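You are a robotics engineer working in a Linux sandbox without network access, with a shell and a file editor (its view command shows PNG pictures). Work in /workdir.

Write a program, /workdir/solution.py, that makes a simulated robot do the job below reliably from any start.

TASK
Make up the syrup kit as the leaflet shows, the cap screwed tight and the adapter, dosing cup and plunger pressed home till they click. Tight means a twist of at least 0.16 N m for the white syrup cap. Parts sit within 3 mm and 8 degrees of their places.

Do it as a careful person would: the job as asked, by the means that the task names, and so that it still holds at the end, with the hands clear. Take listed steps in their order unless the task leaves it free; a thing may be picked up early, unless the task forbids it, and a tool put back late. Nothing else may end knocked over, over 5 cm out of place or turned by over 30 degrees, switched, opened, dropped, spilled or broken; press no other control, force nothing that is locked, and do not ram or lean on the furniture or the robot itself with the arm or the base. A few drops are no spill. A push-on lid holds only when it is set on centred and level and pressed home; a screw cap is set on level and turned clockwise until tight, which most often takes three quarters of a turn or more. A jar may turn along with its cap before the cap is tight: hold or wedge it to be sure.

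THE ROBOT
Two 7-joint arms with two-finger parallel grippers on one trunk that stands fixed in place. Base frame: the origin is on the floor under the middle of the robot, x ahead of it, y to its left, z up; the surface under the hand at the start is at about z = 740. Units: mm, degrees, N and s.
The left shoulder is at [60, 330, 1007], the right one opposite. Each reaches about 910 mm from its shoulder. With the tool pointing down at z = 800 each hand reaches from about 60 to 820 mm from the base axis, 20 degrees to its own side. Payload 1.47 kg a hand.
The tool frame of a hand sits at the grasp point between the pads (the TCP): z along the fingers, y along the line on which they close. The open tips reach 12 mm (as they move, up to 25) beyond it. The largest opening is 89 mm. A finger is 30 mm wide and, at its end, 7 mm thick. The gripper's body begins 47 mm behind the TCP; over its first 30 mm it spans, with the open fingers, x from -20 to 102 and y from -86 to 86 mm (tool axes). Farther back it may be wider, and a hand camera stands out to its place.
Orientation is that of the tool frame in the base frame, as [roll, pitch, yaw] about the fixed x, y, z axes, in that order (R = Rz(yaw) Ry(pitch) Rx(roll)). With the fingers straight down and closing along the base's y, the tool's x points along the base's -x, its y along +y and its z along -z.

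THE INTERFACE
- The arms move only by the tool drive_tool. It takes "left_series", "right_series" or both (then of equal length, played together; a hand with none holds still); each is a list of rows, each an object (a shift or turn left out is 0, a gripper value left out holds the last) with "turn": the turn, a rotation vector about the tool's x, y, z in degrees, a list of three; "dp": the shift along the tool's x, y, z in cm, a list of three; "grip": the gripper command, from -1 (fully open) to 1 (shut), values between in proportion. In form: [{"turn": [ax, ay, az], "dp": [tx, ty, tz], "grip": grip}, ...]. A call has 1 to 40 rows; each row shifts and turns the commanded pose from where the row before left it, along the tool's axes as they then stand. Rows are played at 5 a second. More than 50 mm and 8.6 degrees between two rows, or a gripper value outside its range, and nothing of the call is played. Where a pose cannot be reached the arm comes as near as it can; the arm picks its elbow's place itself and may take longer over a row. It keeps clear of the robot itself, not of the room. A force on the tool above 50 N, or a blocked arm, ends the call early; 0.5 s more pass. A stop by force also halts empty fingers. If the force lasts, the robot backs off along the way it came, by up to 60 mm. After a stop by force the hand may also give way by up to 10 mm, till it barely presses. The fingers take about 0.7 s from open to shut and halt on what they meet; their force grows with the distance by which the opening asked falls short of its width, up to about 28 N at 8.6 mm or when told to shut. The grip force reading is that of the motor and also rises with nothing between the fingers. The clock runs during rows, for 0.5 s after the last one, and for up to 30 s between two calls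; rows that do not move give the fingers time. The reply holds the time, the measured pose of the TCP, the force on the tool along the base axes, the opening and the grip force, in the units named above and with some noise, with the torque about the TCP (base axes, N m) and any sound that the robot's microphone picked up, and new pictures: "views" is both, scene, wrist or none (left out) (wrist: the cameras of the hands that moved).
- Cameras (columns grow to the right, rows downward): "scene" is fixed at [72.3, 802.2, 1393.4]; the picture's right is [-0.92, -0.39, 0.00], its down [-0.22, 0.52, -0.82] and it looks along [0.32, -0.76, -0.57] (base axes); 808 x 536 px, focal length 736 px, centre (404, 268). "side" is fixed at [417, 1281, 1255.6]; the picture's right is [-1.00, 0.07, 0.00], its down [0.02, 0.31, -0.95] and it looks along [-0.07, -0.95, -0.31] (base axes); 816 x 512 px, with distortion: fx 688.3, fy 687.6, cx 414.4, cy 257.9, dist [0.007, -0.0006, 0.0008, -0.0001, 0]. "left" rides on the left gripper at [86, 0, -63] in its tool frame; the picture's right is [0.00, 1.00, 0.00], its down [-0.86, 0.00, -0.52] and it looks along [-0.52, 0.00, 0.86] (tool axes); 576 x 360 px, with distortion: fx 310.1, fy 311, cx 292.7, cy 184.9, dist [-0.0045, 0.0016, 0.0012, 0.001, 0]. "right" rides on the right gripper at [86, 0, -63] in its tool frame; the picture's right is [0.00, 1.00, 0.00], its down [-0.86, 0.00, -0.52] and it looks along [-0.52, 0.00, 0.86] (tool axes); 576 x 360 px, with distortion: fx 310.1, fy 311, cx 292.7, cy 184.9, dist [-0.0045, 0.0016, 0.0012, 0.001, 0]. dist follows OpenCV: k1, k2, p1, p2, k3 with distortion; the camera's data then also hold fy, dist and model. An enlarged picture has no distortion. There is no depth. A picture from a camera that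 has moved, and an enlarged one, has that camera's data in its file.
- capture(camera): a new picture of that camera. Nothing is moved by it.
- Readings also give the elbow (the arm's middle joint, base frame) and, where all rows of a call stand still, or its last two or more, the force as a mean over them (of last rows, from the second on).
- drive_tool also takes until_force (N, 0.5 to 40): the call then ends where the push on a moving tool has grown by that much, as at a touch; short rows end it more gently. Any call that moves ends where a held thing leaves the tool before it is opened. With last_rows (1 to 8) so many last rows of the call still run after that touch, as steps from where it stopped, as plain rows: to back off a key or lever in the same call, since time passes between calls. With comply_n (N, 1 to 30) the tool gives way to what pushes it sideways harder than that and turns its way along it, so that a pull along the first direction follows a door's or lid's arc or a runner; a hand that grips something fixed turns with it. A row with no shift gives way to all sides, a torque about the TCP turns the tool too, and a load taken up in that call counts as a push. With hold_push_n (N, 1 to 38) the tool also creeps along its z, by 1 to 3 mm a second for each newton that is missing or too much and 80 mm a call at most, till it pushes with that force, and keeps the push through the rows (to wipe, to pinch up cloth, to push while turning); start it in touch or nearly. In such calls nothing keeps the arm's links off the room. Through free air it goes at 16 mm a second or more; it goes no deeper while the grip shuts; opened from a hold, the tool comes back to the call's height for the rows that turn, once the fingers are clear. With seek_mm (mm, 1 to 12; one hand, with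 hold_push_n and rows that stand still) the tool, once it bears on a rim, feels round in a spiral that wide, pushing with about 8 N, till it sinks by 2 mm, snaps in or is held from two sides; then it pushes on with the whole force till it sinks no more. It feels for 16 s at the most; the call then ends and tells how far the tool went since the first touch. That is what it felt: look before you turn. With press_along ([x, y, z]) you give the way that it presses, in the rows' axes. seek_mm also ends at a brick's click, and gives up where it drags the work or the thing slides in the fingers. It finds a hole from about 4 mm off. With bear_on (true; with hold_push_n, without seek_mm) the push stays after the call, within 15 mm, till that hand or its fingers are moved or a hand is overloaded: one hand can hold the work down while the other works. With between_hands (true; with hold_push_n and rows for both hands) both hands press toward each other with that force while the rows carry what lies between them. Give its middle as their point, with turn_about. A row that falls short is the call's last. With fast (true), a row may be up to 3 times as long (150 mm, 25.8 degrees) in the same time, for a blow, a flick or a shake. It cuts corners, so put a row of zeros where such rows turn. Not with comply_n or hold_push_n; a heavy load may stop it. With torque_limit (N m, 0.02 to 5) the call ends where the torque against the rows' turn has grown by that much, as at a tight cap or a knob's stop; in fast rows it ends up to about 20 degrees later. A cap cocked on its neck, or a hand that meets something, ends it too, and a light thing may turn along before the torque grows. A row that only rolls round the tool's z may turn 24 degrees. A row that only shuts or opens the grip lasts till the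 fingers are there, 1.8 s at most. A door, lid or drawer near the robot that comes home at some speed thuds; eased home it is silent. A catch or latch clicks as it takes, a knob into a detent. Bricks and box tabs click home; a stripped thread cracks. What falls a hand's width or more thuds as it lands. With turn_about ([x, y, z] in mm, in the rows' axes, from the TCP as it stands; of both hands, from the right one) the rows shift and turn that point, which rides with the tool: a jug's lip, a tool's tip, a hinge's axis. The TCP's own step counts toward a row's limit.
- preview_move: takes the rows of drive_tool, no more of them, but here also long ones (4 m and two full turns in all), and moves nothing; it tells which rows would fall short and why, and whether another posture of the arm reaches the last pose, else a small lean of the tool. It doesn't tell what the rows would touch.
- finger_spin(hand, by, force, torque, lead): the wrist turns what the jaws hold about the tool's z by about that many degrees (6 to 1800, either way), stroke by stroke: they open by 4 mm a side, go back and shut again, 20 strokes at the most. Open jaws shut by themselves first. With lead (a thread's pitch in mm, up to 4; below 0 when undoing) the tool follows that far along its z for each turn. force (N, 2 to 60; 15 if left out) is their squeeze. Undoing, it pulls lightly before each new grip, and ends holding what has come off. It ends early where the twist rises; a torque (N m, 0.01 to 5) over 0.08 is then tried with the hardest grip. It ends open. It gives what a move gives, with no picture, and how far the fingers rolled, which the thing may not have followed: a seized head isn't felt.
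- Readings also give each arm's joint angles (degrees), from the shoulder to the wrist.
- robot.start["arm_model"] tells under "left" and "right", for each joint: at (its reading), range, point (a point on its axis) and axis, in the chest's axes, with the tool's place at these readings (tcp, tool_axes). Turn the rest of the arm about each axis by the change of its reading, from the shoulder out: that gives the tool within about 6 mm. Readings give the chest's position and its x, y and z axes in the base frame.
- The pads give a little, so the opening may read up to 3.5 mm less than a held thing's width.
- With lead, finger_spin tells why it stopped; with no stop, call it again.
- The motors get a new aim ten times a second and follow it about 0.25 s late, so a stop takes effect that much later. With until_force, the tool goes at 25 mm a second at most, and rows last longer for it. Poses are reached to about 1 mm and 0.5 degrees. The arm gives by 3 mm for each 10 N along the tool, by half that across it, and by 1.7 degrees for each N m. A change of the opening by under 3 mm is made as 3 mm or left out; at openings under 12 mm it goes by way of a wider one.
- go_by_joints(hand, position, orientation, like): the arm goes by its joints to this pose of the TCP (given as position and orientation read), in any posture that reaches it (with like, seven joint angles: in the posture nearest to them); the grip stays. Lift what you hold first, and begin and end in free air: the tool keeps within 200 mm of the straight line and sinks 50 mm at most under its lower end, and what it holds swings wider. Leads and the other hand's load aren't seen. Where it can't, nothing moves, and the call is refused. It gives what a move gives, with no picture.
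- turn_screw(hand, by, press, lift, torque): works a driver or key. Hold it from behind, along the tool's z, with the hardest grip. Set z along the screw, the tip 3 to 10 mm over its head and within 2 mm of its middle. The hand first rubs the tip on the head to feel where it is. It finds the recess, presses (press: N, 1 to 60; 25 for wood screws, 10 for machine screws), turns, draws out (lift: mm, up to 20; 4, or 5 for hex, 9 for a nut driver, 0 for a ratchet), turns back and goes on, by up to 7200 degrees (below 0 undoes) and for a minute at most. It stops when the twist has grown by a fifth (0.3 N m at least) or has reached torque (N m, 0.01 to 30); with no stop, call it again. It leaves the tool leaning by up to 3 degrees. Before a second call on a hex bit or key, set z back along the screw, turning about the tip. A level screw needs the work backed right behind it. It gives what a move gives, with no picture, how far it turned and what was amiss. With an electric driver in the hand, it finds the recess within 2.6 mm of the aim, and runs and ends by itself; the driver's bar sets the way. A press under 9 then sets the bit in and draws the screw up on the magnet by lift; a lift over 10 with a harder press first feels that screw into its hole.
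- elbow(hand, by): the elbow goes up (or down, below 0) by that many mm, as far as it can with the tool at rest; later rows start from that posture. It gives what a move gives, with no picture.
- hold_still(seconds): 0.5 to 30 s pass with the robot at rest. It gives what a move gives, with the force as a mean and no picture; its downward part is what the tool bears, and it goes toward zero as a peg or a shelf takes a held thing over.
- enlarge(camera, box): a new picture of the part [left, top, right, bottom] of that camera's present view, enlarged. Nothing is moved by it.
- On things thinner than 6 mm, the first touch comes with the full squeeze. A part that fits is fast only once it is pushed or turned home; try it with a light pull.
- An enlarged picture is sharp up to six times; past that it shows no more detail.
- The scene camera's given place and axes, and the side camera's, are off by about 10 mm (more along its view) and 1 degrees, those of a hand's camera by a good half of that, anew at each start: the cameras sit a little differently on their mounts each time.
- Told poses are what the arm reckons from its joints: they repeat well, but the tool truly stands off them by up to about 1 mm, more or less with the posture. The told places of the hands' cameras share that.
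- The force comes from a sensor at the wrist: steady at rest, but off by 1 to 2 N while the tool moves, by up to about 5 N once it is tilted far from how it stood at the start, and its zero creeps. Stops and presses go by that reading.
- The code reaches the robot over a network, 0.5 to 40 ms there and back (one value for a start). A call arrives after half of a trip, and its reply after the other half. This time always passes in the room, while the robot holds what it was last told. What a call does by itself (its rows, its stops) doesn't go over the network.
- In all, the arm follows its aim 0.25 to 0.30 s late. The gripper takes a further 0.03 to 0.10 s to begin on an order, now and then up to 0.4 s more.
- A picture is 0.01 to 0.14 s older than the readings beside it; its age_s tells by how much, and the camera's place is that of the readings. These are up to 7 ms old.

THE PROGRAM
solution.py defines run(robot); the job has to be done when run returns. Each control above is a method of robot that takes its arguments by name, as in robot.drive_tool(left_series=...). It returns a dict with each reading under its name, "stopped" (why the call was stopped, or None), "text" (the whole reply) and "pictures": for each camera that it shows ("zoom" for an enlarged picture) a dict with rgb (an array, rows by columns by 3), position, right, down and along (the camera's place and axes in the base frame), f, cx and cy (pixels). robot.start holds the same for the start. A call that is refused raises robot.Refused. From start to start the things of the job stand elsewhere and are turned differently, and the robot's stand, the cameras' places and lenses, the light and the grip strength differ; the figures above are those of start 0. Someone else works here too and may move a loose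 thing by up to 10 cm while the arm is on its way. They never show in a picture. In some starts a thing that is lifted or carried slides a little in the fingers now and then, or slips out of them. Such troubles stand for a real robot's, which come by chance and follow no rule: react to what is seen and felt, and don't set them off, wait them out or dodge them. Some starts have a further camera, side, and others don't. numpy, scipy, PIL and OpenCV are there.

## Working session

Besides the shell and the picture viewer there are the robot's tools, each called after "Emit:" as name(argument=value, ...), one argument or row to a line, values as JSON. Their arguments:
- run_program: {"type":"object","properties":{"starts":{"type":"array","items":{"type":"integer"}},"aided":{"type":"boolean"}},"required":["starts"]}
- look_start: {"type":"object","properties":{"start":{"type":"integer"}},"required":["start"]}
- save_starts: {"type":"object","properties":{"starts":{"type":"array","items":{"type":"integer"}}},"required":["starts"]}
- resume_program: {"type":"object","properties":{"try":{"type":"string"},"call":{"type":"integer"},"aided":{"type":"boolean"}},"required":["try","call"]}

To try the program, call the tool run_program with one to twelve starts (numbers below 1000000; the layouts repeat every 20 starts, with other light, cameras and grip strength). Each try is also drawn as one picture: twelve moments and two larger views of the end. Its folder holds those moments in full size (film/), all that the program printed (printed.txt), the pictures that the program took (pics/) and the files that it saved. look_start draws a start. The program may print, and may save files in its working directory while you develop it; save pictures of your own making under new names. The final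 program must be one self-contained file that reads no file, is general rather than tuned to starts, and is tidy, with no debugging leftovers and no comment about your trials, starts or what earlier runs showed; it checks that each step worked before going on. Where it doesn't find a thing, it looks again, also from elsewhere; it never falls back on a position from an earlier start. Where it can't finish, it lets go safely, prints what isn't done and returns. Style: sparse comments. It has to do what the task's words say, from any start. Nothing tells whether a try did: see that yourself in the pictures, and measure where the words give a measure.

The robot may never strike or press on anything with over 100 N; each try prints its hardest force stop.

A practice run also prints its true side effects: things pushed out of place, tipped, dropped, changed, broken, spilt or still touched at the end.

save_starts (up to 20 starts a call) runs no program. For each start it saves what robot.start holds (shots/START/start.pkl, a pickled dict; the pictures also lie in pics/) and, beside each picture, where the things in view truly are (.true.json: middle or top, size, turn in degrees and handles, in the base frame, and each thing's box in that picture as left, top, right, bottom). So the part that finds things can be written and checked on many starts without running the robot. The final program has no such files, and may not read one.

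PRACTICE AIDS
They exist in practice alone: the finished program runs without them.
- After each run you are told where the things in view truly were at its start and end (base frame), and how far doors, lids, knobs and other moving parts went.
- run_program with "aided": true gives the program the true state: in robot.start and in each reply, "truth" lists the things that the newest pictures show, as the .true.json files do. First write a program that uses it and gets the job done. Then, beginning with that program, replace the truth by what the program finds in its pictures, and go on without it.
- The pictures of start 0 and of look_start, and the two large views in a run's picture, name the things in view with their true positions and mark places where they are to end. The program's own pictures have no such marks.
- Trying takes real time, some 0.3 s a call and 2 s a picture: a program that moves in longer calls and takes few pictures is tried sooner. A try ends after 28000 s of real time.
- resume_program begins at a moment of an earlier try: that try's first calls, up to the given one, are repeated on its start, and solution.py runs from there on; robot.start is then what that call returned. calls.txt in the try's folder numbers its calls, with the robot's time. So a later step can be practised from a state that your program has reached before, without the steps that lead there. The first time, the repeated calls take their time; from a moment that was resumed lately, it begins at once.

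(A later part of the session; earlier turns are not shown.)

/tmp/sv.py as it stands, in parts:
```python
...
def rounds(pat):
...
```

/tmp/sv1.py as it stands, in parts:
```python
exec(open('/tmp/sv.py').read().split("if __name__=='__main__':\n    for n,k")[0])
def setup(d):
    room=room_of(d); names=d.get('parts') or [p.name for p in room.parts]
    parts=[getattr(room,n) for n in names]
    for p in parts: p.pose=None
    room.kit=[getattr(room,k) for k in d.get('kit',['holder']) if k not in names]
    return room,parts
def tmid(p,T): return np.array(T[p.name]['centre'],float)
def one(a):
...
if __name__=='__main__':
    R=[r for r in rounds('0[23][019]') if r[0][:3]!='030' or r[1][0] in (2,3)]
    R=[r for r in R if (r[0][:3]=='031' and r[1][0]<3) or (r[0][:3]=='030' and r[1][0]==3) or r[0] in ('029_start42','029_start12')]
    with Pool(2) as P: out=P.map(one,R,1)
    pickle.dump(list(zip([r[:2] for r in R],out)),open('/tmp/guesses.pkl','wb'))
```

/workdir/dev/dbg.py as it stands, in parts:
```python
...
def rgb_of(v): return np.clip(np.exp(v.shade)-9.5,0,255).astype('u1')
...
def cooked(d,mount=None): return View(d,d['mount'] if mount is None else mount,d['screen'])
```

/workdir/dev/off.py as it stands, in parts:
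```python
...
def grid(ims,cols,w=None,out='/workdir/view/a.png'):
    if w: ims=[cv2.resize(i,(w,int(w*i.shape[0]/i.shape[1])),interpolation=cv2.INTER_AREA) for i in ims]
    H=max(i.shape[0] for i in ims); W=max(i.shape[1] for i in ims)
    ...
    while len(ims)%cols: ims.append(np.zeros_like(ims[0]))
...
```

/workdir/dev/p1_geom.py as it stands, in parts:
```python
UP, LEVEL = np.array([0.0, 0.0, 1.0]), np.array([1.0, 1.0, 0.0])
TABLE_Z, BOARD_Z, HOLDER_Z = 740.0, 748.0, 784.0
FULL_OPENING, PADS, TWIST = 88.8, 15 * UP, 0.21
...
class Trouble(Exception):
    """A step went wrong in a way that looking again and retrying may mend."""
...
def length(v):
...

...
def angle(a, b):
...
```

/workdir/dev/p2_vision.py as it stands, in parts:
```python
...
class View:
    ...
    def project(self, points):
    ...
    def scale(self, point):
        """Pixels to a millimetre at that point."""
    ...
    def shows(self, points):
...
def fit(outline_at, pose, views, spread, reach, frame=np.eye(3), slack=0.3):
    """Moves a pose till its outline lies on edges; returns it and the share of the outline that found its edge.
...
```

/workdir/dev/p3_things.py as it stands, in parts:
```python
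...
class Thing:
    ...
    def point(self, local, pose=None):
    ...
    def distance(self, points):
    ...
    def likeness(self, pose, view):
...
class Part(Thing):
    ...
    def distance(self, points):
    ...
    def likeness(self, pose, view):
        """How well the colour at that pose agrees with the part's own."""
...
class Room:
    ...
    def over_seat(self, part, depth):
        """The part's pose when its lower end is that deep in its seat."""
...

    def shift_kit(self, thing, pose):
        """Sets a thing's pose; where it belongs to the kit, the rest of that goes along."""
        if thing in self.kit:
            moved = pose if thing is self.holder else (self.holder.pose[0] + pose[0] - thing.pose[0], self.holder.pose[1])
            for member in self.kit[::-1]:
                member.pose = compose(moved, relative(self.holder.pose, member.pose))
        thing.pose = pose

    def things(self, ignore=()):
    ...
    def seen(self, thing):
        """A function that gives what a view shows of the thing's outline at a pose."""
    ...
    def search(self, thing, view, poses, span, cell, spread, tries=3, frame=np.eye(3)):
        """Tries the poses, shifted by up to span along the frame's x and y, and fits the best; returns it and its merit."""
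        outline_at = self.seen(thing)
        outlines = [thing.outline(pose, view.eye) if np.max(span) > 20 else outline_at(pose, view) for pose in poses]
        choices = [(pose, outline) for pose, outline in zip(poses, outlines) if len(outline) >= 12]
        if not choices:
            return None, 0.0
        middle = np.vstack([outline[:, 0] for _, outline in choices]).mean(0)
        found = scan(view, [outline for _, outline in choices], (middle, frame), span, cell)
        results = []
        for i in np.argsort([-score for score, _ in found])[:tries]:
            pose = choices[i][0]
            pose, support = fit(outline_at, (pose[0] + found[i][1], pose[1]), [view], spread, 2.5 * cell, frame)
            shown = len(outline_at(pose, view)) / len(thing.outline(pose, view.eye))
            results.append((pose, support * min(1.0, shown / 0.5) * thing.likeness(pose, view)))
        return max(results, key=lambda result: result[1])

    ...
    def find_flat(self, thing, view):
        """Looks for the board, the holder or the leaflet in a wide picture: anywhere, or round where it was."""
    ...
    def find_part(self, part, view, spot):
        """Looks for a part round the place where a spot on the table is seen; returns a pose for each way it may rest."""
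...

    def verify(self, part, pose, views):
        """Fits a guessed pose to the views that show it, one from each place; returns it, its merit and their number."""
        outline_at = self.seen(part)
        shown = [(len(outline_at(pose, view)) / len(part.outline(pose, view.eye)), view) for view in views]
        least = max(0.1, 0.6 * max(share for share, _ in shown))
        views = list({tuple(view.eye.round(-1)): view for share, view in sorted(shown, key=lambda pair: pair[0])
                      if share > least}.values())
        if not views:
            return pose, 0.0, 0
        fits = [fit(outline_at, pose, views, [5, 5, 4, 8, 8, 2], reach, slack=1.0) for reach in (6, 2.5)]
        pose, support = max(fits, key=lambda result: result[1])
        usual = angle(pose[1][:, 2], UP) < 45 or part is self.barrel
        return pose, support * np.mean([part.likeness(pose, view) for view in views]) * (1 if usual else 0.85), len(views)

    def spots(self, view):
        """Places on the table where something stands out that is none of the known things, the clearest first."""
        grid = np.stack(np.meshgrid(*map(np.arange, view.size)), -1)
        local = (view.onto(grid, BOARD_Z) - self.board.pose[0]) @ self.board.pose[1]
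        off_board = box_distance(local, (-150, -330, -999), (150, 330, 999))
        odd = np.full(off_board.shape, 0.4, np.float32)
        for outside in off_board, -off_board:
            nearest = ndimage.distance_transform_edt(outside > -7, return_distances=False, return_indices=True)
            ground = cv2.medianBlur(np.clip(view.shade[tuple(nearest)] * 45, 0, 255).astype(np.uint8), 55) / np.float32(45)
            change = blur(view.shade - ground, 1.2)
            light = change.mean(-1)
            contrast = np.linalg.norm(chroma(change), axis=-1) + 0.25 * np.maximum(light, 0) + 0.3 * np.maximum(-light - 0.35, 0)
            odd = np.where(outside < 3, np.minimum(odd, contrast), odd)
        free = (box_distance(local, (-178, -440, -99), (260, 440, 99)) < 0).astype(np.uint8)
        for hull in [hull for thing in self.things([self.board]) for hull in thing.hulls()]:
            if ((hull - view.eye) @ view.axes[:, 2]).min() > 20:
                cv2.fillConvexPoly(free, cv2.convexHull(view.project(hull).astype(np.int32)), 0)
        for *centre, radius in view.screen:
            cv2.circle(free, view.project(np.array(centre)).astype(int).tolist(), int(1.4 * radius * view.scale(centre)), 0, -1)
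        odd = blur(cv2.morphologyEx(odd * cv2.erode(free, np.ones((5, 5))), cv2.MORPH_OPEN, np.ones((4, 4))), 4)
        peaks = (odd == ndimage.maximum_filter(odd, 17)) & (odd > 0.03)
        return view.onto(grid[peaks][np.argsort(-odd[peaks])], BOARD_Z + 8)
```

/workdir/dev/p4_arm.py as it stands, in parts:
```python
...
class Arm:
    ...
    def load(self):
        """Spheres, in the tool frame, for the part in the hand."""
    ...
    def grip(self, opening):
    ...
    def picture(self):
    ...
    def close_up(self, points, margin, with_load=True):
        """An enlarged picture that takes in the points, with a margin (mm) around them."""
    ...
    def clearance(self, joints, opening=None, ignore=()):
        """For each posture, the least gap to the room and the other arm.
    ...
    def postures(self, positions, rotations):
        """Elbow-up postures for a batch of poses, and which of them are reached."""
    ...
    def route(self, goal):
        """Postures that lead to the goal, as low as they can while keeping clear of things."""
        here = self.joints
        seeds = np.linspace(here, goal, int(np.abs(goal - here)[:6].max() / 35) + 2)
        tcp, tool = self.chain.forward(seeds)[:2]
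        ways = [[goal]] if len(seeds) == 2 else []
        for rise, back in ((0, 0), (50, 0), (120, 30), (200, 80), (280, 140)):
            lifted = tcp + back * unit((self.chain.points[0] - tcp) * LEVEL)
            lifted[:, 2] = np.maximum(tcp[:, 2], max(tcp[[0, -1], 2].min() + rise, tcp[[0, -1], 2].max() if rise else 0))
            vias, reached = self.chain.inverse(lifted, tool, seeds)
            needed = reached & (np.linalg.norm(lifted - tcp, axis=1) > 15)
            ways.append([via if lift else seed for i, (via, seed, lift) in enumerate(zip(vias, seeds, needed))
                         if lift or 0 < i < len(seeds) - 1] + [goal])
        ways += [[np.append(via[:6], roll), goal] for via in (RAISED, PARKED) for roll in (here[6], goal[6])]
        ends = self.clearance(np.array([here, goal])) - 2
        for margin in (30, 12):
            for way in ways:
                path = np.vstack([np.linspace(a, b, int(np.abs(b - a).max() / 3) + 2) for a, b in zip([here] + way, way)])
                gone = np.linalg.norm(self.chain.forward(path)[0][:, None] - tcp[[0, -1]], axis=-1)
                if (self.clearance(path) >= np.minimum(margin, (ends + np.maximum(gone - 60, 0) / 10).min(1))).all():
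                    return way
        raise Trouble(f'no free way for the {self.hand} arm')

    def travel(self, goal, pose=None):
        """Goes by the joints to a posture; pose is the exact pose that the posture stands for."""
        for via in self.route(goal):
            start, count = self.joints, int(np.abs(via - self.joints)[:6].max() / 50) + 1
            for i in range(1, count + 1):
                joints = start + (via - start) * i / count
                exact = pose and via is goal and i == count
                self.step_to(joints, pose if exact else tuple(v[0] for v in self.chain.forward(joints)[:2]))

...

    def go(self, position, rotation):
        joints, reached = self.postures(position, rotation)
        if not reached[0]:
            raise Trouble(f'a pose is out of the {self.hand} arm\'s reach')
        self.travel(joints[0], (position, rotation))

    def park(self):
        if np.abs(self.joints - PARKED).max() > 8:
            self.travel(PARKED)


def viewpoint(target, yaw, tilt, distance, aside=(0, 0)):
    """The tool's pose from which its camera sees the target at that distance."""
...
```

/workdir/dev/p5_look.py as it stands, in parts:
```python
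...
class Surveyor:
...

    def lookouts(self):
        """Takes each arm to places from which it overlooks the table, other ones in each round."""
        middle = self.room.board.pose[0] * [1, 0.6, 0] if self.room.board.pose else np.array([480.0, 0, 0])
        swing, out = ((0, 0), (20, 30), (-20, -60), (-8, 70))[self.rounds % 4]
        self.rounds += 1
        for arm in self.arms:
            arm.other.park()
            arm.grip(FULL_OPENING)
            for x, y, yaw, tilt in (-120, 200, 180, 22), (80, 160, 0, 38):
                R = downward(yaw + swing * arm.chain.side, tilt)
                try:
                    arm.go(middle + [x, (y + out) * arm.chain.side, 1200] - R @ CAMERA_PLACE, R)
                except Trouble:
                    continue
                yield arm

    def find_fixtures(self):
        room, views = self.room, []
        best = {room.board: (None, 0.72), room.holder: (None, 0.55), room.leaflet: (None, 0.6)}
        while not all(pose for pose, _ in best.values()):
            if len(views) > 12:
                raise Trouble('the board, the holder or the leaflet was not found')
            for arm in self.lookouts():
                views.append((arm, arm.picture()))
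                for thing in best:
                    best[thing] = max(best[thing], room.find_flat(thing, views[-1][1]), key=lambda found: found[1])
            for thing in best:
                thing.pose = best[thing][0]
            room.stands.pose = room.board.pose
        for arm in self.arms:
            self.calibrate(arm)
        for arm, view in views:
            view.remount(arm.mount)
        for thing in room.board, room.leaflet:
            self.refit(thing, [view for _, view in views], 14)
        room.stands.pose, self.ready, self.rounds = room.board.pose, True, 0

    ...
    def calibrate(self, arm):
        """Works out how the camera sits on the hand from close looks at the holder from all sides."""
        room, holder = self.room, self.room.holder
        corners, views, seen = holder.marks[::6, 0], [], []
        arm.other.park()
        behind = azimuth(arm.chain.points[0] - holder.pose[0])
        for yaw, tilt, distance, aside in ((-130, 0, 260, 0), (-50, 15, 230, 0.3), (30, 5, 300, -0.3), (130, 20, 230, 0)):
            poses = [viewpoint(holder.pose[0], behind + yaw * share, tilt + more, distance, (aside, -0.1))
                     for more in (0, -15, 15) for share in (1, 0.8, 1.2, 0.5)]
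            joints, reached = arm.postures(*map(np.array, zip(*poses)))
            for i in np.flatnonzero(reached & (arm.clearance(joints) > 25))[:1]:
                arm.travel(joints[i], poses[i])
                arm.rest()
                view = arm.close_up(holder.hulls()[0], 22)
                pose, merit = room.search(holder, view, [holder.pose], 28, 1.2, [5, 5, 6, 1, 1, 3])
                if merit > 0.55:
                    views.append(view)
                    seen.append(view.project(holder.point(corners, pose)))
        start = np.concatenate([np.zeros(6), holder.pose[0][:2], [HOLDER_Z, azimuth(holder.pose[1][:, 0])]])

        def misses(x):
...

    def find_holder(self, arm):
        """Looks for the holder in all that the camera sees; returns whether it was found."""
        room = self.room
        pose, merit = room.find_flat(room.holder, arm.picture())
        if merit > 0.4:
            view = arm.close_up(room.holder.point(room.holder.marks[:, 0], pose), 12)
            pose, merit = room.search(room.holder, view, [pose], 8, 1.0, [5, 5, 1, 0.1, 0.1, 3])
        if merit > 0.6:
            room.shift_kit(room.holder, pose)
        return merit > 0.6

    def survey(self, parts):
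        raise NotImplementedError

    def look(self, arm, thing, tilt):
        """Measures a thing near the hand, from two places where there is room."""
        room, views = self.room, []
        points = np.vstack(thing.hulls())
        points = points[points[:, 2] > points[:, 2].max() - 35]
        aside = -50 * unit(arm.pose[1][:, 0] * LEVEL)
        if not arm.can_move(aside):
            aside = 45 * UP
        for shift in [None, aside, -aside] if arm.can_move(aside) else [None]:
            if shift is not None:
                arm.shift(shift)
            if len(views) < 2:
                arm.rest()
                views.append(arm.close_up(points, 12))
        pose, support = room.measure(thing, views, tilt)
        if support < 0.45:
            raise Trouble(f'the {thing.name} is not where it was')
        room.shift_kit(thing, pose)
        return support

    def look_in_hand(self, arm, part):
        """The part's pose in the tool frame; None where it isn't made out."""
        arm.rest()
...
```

View /workdir/view/a.png

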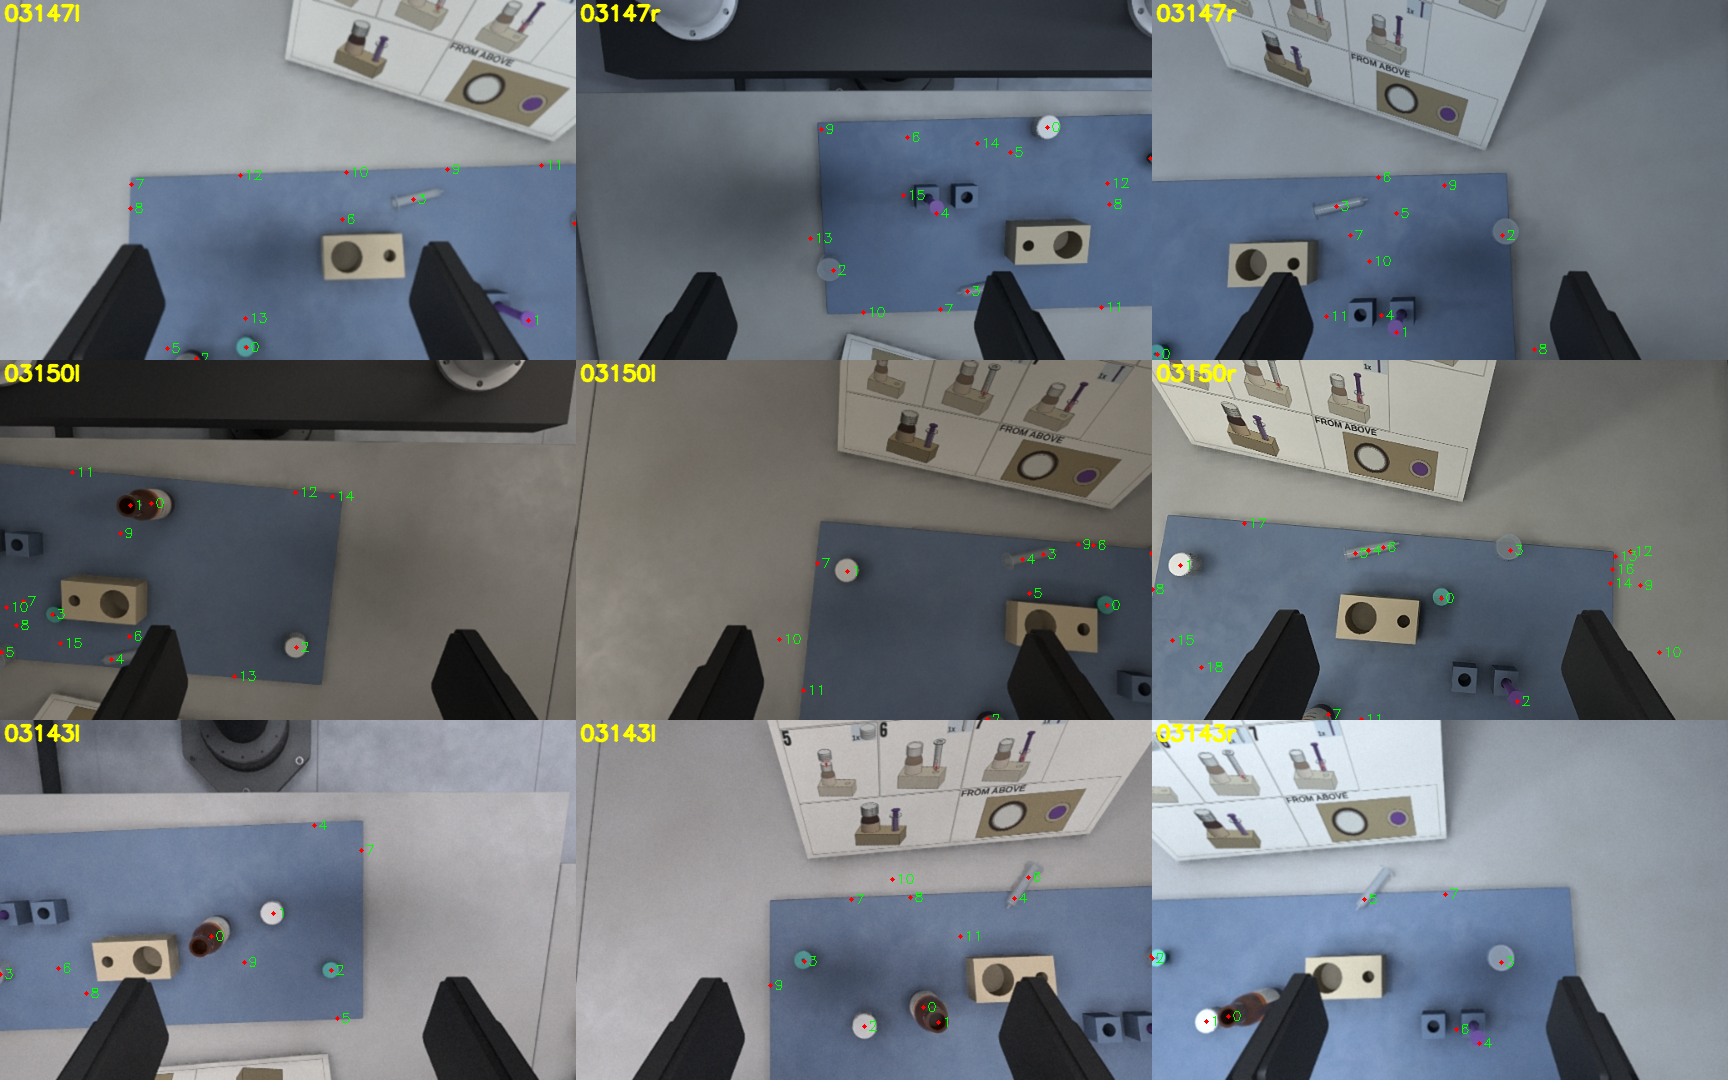

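```bash
cd /workdir; export OMP_NUM_THREADS=1; cat > /tmp/ed.py <<'E'
def sub(f,old,new):
    f='/workdir/dev/'+f; s=open(f).read(); assert s.count(old)==1,(f,old,s.count(old)); open(f,'w').write(s.replace(old,new))
def between(f,a,b,new):
    f='/workdir/dev/'+f; s=open(f).read(); i=s.index(a); j=s.index(b,i) if b else len(s); open(f,'w').write(s[:i]+new+s[j:])
E
python3 - <<'E'
exec(open('/tmp/ed.py').read())
f='p3_things.py'
sub(f,"    def shift_kit(self",'''    def is_seated(self, part):
        seat = self.seats[part]
        if seat.base not in self.kit:
            return False
        off = part.point(-part.height * UP) - seat.base.point(seat.mouth)
        return length(off * LEVEL) < 5 and -off[2] > seat.enough and angle(part.pose[1][:, 2], UP) < 8

    def made_places(self, part):
        """Lists of poses that a part may have in a place made for it: its seat, and the plunger's stand."""
        seat = self.seats[part]
        if seat.base in self.kit:
            yield [self.over_seat(part, depth) for depth in np.arange(seat.depth, 0.6 * seat.enough, -4)]
        if part is self.plunger:
            yield [(self.board.point(self.PLUNGER_STAND), np.eye(3))]

    def shift_kit(self''')
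between(f,"    def verify(self","    def spots(self",'''    def verify(self, part, pose, views):
        """Fits a guessed pose to the views that show it best, one from each place; returns it and its merit."""
        outline_at = self.seen(part)
        shown = sorted(((len(outline_at(pose, view)), view) for view in views), key=lambda pair: pair[0])
        views = list({tuple(view.eye.round(-1)): view for count, view in shown if count >= 0.6 * shown[-1][0]}.values())
        fits = [fit(outline_at, pose, views, [5, 5, 4, 8, 8, 2], reach, slack=1.0) for reach in (6, 2.5)]
        pose, support = max(fits, key=lambda result: result[1])
        usual = angle(pose[1][:, 2], UP) < 45 or part is self.barrel
        doubt = (1 if usual else 0.85) * (1 if len(views) > 1 else 0.85)
        return pose, support * doubt * np.mean([part.likeness(pose, view) for view in views])

    def recognise(self, guesses, views):
        """Gives each part the guessed pose that holds up best in all views, with no two parts in one place."""
        checked = []
        for part in self.parts:
            tried = []
            for _, pose, merit in sorted((guess for guess in guesses if guess[0] is part), key=lambda guess: -guess[2]):
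                if merit > 0.28 and len(tried) < 10 and all(length(pose[0] - other) > 3 for other in tried):
                    tried.append(pose[0])
                    checked.append((part, *self.verify(part, pose, views)))
        for part, pose, merit in sorted(checked, key=lambda guess: -guess[2]):
            middle = part.point(-part.height / 2 * UP, pose)
            if merit > 0.42 and not part.pose and all(other.distance(middle) > 4 for other in self.parts
                                                      if other.pose and other not in self.kit):
                part.pose = pose
                if self.is_seated(part):
                    self.kit.append(part)

''')
f='p4_arm.py'
between(f,"    def go(self","    def park(self",'''    def visit(self, poses):
        """Goes to the first of the poses that can be reached with room to spare; returns whether there was one."""
        joints, reached = self.postures(*map(np.array, zip(*poses)))
        for i in np.flatnonzero(reached & (self.clearance(joints) > 25)):
            if self.route(joints[i]):
                self.travel(joints[i], poses[i])
                return True
        return False

''')
sub(f,"        raise Trouble(f'no free way for the {self.hand} arm')\n","        return None\n")
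sub(f,'''as low as they can while keeping clear of things."""''','''as low as they can while keeping clear of things; None if there are none."""''')
sub(f,"        for via in self.route(goal):\n","        way = self.route(goal)\n        if not way:\n            raise Trouble(f'there is no free way for the {self.hand} arm')\n        for via in way:\n")
f='p5_look.py'
between(f,"    def lookouts(self","    def find_fixtures",'''    def lookouts(self):
        """Takes each arm to places from which it overlooks the table, other ones in each round."""
        middle = self.room.board.pose[0] * [1, 0.8, 1] if self.room.board.pose else np.array([480.0, 0, BOARD_Z])
        swing, out = ((0, 130), (20, 180), (-20, 70), (-8, 230))[self.rounds % 4]
        self.rounds += 1
        for arm in self.arms:
            arm.other.park()
            arm.grip(FULL_OPENING)
            for yaw, tilts, ahead in (180, (20, 10, 0, -10), 0), (0, (36, 25, 15, 5), 0 if self.ready else 200):
                target, yaw = middle + [ahead, out * arm.chain.side, 0], yaw + swing * arm.chain.side
                if arm.visit([viewpoint(target, yaw, tilt, 450, (0, -0.15)) for tilt in tilts]):
                    yield arm

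''')
sub(f,'''            poses = [viewpoint(holder.pose[0], behind + yaw * share, tilt + more, distance, (aside, -0.1))
                     for more in (0, -15, 15) for share in (1, 0.8, 1.2, 0.5)]
            joints, reached = arm.postures(*map(np.array, zip(*poses)))
            for i in np.flatnonzero(reached & (arm.clearance(joints) > 25))[:1]:
                arm.travel(joints[i], poses[i])
''','''            if arm.visit([viewpoint(holder.pose[0], behind + yaw * share, tilt + more, distance, (aside, -0.1))
                          for more in (0, -15, 15) for share in (1, 0.8, 1.2, 0.5)]):
''')
between(f,"    def find_holder(self","    def look(self",'''    def find_holder(self, arm):
        """Looks for the holder in all that the camera sees; returns that view."""
        room, wide = self.room, arm.picture()
        pose, merit = room.find_flat(room.holder, wide)
        if merit > 0.4:
            view = arm.close_up(room.holder.point(room.holder.marks[:, 0], pose), 12)
            pose, merit = room.search(room.holder, view, [pose], 8, 1.0, [5, 5, 1, 0.1, 0.1, 3])
        if merit > 0.6:
            room.shift_kit(room.holder, pose)
        return wide

    def survey(self, parts):
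        """Looks for the parts wherever they may be; the first of them has to be found."""
        room = self.room
        room.kit = [thing for thing in room.kit if thing not in parts]
        for part in parts:
            part.pose = None
        for again in False, True, True:
            missing, views, guesses = [part for part in parts if not part.pose], [], []
            if not missing:
                break
            for arm in self.lookouts():
                wide = self.find_holder(arm)
                for part, poses in [(part, poses) for part in missing for poses in room.made_places(part)]:
                    if wide.shows(poses[0][0]):
                        views.append(arm.close_up(poses[0][0], 55))
                        guesses.append((part, *room.search(part, views[-1], poses, 8, 0.7, [3, 3, 3, 4, 4, 0])))
                on_holder = room.holder.point([[-25, 0, 8], [30, 0, 8]])
                for spot in [*room.spots(wide)[:len(missing) + 4], *(on_holder[wide.shows(on_holder)] if again else ())]:
                    views.append(arm.close_up(spot, 65))
                    guesses += [(part, *found) for part in missing for found in room.find_part(part, views[-1], spot)]
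            room.recognise(guesses, views)
        if not parts[0].pose:
            raise Trouble(f'the {parts[0].name} was not found')

''')
E
cat > /tmp/sv2.py <<'E'
exec(open('/tmp/sv1.py').read().split("if __name__=='__main__':\n    R=")[0])
CH=[]; _v=Room.verify
def _v2(self,part,pose,views):
    r=_v(self,part,pose,views); CH.append((part,*r)); return r
Room.verify=_v2
def report(room,parts,T):
    out=[]
    for p in parts:
        err=lambda pose:length(p.point([0,0,-p.height/2],pose)-tmid(p,T))
        c=[x for x in CH if x[0] is p]; tr=[x for x in c if err(x[1])<8]; fa=[x for x in c if err(x[1])>=8]
        g=lambda L:' '.join('%.2f(%.0f,%.0f)'%(x[2],err(x[1]),angle(x[1][1][:,2],UP)) for x in sorted(L,key=lambda x:-x[2])[:2])
        bad=p.pose is None or err(p.pose)>5 or abs(min(angle(p.pose[1][:,2],UP),180-angle(p.pose[1][:,2],UP) if T[p.name]['tilt']>45 else 999)-min(T[p.name]['tilt'],180-T[p.name]['tilt']))>10
        out.append('%-7s %s tilt%3d true %-26s false %-28s %s'%(p.name,'K' if p in room.kit else ' ',T[p.name]['tilt'],g(tr),g(fa),'MISSED' if p.pose is None else 'WRONG' if bad else ''))
    return out
def two(a):
    (n,k,ds),g=a; t0=time.time(); CH.clear(); room,parts=setup(ds[-1])
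    views=[cooked(z) for d in ds for z in d['zooms']]
    guesses=[(getattr(room,x[2]),x[3],x[4]) for x in g]
    for d in ds:
        for p in parts:
            for poses in room.made_places(p):
                z=d['stand'] if p is room.plunger and len(poses)==1 else d.get('kitview')
                if z: views.append(cooked(z)); guesses.append((p,*room.search(p,views[-1],poses,8,.7,[3,3,3,4,4,0])))
    room.recognise(guesses,views)
    return [l[:8]+n[:3]+n[9:]+' %s '%k[0]+l[8:] for l in report(room,parts,ds[-1]['T'])],time.time()-t0
if __name__=='__main__':
    G=dict(pickle.load(open('/tmp/guesses.pkl','rb')))
    R=[(r,G[r[:2]]) for r in rounds('0[23][019]') if r[:2] in G]
    with Pool(2) as P: out=P.map(two,R,1)
    print('\n'.join(sorted(l for o in out for l in o[0]))); print([round(o[1]) for o in out])
E
python3 /tmp/sv2.py
```

```text
adapter 02912 None   tilt  0 true 0.93(1,1)                  false 0.35(9,176) 0.35(9,177)      
adapter 02942 None   tilt  0 true 0.89(2,0) 0.34(8,178)      false 0.34(8,178) 0.17(85,83)      
adapter 03043 3   tilt  0 true 0.68(4,0) 0.55(3,36)       false                              
adapter 03045 3   tilt  0 true 0.73(1,1) 0.27(7,167)      false 0.16(321,76)                 
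adapter 03047 3   tilt  0 true 0.91(1,0) 0.88(2,0)        false 0.29(11,80)                  
adapter 03052 3   tilt  0 true 0.82(2,1) 0.28(3,167)      false 0.20(11,84)                  
adapter 03143 1   tilt  0 true 0.84(1,0) 0.84(1,0)        false                              
adapter 03143 2   tilt  0 true 0.96(2,1) 0.36(7,177)      false                              
adapter 03145 1   tilt  0 true 0.71(0,0) 0.58(1,1)        false 0.13(295,88)                 
adapter 03145 2   tilt  0 true 0.71(1,1) 0.70(1,1)        false                              
adapter 03147 1   tilt  0 true 0.73(2,1) 0.51(3,7)        false                              
adapter 03150 1   tilt  0 true 0.71(1,0) 0.70(1,0)        false                              
adapter 03152 1   tilt  0 true 0.85(1,0) 0.24(6,162)      false                              
adapter 03155 1   tilt  0 true 0.77(0,2) 0.77(1,2)        false 0.24(8,72) 0.19(9,173)       
barrel  02912 None   tilt 85 true 0.53(2,85)                 false 0.46(309,89) 0.37(192,95)    
barrel  02942 None   tilt 85 true 0.53(1,85)                 false 0.39(513,83) 0.29(363,87)    
barrel  03043 3   tilt 93 true 0.35(3,92) 0.30(6,86)      false 0.27(365,84) 0.26(317,83)    MISSED
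barrel  03045 3   tilt 85 true 0.29(8,85)                 false 0.38(11,85) 0.30(485,87)     MISSED
barrel  03047 3   tilt 85 true 0.35(3,85) 0.33(5,84)      false 0.41(395,97) 0.36(156,93)    MISSED
barrel  03052 3   tilt 85 true 0.40(4,85)                 false 0.31(109,81) 0.30(268,100)   MISSED
barrel  03143 1   tilt 93 true 0.34(3,94)                 false 0.32(439,86) 0.31(435,81)    MISSED
barrel  03143 2   tilt 93 true 0.37(2,94) 0.36(1,94)      false 0.34(434,84) 0.32(392,87)    MISSED
barrel  03145 1   tilt 85 true 0.41(4,87) 0.40(3,86)      false 0.36(280,83) 0.36(96,94)     MISSED
barrel  03145 2   tilt 85 true 0.37(3,88) 0.34(6,85)      false 0.35(96,86) 0.33(94,94)      MISSED
barrel  03147 1   tilt 85 true 0.39(6,88)                 false 0.39(8,87) 0.32(320,88)      MISSED
barrel  03147 2   tilt 85 true 0.39(7,86) 0.34(6,85)      false 0.30(203,87) 0.27(208,85)    MISSED
barrel  03150 1   tilt 85 true 0.51(1,85) 0.49(1,85)      false 0.31(272,81) 0.29(174,86)    
barrel  03152 1   tilt 85 true 0.45(1,85)                 false 0.40(201,94) 0.29(104,81)    
barrel  03152 2   tilt 85 true 0.44(1,85)                 false 0.45(358,86) 0.34(374,79)    WRONG
barrel  03155 1   tilt 85 true 0.65(2,85) 0.63(2,85)      false 0.37(73,86) 0.36(68,86)      
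barrel  03155 2   tilt 85 true 0.46(3,85) 0.25(5,87)      false 0.63(109,94) 0.50(327,94)    WRONG
bottle  02912 None   tilt  0 true 0.61(1,0)                  false 0.23(248,91) 0.23(249,89)    
bottle  02942 None   tilt  0 true 0.55(2,1) 0.55(2,1)        false 0.28(311,86) 0.28(427,83)    
bottle  03043 3   tilt  0 true 0.63(1,0) 0.63(1,0)        false 0.25(464,87) 0.00(168,83)    
bottle  03045 3   tilt  0 true 0.64(1,0) 0.64(1,0)        false 0.27(225,90) 0.13(141,94)    
bottle  03047 3   tilt 90 true 0.50(2,90) 0.48(2,89)      false 0.22(358,84) 0.21(119,4)     
bottle  03052 3   tilt  0 true 0.65(1,0)                  false 0.28(422,85) 0.19(428,86)    
bottle  03143 1   tilt  0 true 0.61(1,0) 0.60(1,0)        false 0.28(95,4) 0.28(233,95)      
bottle  03145 1   tilt  0 true 0.64(1,0) 0.64(1,0)        false                              
bottle  03145 2   tilt  0 true 0.64(1,0) 0.63(1,0)        false 0.32(9,2)                    
bottle  03147 1   tilt  0 true                            false 0.60(278,85)                 WRONG
bottle  03150 1   tilt  0 true 0.64(0,0)                  false 0.18(177,86) 0.14(300,85)    
bottle  03152 1   tilt  0 true 0.66(1,0) 0.66(1,0)        false 0.24(152,86) 0.23(135,88)    
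bottle  03155 1   tilt  0 true 0.56(1,0) 0.45(6,2)        false 0.40(9,1) 0.21(258,90)       
cap     02912 None   tilt  0 true 0.69(0,180) 0.67(1,0)      false 0.34(143,87) 0.33(173,87)    WRONG
cap     02942 None   tilt  0 true 0.67(3,179) 0.48(3,1)      false 0.38(239,88) 0.37(154,89)    WRONG
cap     03043 3   tilt  0 true 0.63(4,0) 0.34(8,179)      false 0.38(9,2) 0.27(88,17)        
cap     03045 3   tilt  0 true 0.63(2,180) 0.62(2,180)    false 0.40(175,25) 0.37(172,178)   WRONG
cap     03047 3   tilt  0 true 0.65(1,0) 0.63(0,0)        false 0.39(331,90) 0.32(373,14)    
cap     03052 3   tilt  0 true 0.66(1,0) 0.65(1,0)        false 0.37(128,173) 0.37(297,27)   
cap     03143 1   tilt  0 true 0.64(1,180) 0.63(1,180)    false 0.41(99,175) 0.39(100,4)     WRONG
cap     03143 2   tilt  0 true 0.73(0,180) 0.58(0,0)      false 0.42(421,175) 0.38(421,6)    WRONG
cap     03145 1   tilt  0 true 0.57(0,180) 0.57(0,180)    false 0.29(174,19) 0.27(221,177)   WRONG
cap     03145 2   tilt  0 true 0.62(1,179) 0.61(1,180)    false 0.44(297,94) 0.34(215,176)   WRONG
cap     03147 1   tilt  0 true 0.55(4,1) 0.48(4,179)      false 0.36(373,176) 0.32(376,23)   
cap     03150 1   tilt  0 true 0.70(2,0) 0.70(1,180)      false 0.36(459,172) 0.30(284,173)  
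cap     03152 1   tilt  0 true 0.64(1,0) 0.63(2,0)        false 0.34(170,87) 0.28(136,175)   
cap     03155 1   tilt  0 true 0.65(0,179) 0.65(0,179)    false 0.31(84,174) 0.28(127,11)    WRONG
cup     02912 None   tilt  0 true 0.46(7,1) 0.44(4,2)        false 0.34(9,177) 0.33(294,13)     WRONG
cup     02942 None   tilt  0 true 0.50(3,1) 0.40(2,18)       false 0.39(410,25) 0.30(564,86)    
cup     03043 3   tilt  0 true 0.46(6,2) 0.43(2,14)       false 0.41(420,19) 0.23(332,24)    WRONG
cup     03045 3   tilt  0 true 0.53(5,2) 0.53(5,2)        false 0.41(168,17) 0.31(167,22)    
cup     03047 3   tilt  0 true 0.47(6,18)                 false 0.46(359,5) 0.40(87,22)      WRONG
cup     03052 3   tilt  0 true 0.68(6,2) 0.68(6,2)        false 0.33(293,20) 0.31(303,89)    WRONG
cup     03143 1   tilt  0 true 0.83(7,9) 0.59(6,172)      false 0.32(322,18) 0.31(423,9)     WRONG
cup     03143 2   tilt  0 true 0.70(6,4) 0.67(6,4)        false 0.36(423,15) 0.32(421,10)    WRONG
cup     03145 1   tilt  0 true 0.43(4,0) 0.41(5,2)        false 0.28(169,20) 0.20(167,31)    
cup     03145 2   tilt  0 true 0.46(4,1) 0.39(6,20)       false 0.40(9,2) 0.32(170,15)       
cup     03147 1   tilt  0 true 0.59(7,10) 0.58(6,8)       false 0.69(581,26) 0.42(368,33)    WRONG
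cup     03150 1   tilt  0 true 0.42(6,7)                  false 0.69(9,28) 0.61(10,14)       WRONG
cup     03152 1   tilt  0 true 0.47(5,0) 0.47(1,3)        false 0.29(9,27) 0.27(285,36)      
cup     03155 1   tilt  0 true 0.46(4,1) 0.39(2,25)       false 0.33(9,178) 0.31(129,26)     
plunger 02912 None   tilt  0 true 0.80(2,0)                  false                              
plunger 02942 None   tilt  0 true 0.73(2,1)                  false                              
plunger 03043 3   tilt  0 true 0.79(5,0) 0.64(8,1)        false                              
plunger 03045 3   tilt  0 true 0.81(1,0) 0.81(1,0)        false                              
plunger 03047 3   tilt  0 true 0.74(1,0) 0.74(1,0)        false                              
plunger 03052 3   tilt  0 true 0.81(3,0)                  false                              
plunger 03143 1   tilt  0 true 0.73(3,2)                  false                              
plunger 03143 2   tilt  0 true 0.83(2,2)                  false                              
plunger 03145 1   tilt  0 true 0.82(1,0)                  false 0.00(54,88)                  
plunger 03145 2   tilt  0 true 0.73(1,1)                  false                              
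plunger 03147 1   tilt  0 true 0.81(2,0) 0.80(2,1)        false                              
plunger 03147 2   tilt  0 true 0.78(1,0)                  false 0.00(48,88)                  
plunger 03150 1   tilt  0 true 0.67(1,0)                  false                              
plunger 03150 2   tilt  0 true 0.79(8,9)                  false                              WRONG
plunger 03152 1   tilt  0 true 0.83(2,0) 0.83(2,0)        false                              
plunger 03152 2   tilt  0 true 0.70(2,0)                  false                              
plunger 03155 1   tilt  0 true 0.81(2,0)                  false                              
plunger 03155 2   tilt  0 true 0.73(2,0)                  false                              
[4, 5, 5, 5, 5, 3, 5, 5, 7, 7, 4, 2, 5, 0, 9, 2, 8, 2]
```

```bash
cd /workdir; export OMP_NUM_THREADS=1; cat > /tmp/sv3.py <<'E'
exec(open('/tmp/sv2.py').read().split("if __name__=='__main__':\n    G=")[0])
G=dict(pickle.load(open('/tmp/guesses.pkl','rb')))
R={r[0][:3]+r[0][9:]+':'+str(r[1][0]):(r,G[r[:2]]) for r in rounds('0[23][019]') if r[:2] in G}
ims=[]
def cropped(v,p,pose,txt,room,S=320):
    c=v.project(p.point([0,0,-p.height/2],pose)); r=int((np.hypot(p.height/2,p.radius)+10)*v.scale(pose[0])); x,y=int(c[0])-r,int(c[1])-r; k=S/(2*r)
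    im=np.pad(rgb_of(v)[:,:,::-1],((400,400),(400,400),(0,0)))[y+400:y+400+2*r,x+400:x+400+2*r]
    im=np.ascontiguousarray(cv2.resize(im,(S,S),interpolation=cv2.INTER_CUBIC))
    for q in v.project(room.seen(p)(pose,v)[:,0]): cv2.circle(im,(int((q[0]-x+.5)*k*8),int((q[1]-y+.5)*k*8)),6,(0,255,0),-1,16,3)
    cv2.putText(im,txt,(3,15),0,.45,(0,255,255),1,16); return im
name=sys.argv[1]
for key in sys.argv[2:]:
    a=R[key]; a=(a[0],[x for x in a[1] if x[2]==name]); two(a); ds=a[0][2]; room,parts=setup(ds[-1]); views=[cooked(z) for d in ds for z in d['zooms']]
    c=sorted([x for x in CH if x[0].name==name],key=lambda x:-x[2])
    p=getattr(room,name); T=ds[-1]['T']; err=lambda pose:p.point([0,0,-p.height/2],pose)-tmid(p,T)
    for x in [x for x in c if length(err(x[1]))<10][:1]+[x for x in c if length(err(x[1]))>10 and x[2]>.38][:1]:
        shown=sorted(((len(room.seen(p)(x[1],v)),v) for v in views),key=lambda q:q[0]); V=list({tuple(v.eye.round(-1)):v for n,v in shown if n>=.6*shown[-1][0]}.values())
        for v in V[:3]: ims.append(cropped(v,p,x[1],key+' %.2f %s'%(x[2],err(x[1]).round()),room))
grid(ims[:24],6)
E
python3 /tmp/sv3.py cup 02912:None 03052:3 03143:1 03147:1 03150:1 03047:3 03155:1; cp view/a.png view/b.png; python3 /tmp/sv3.py barrel 03155:2 03152:2 02912:None 03047:3 03143:1 03045:3 03147:1
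```

```text
(no output)
```

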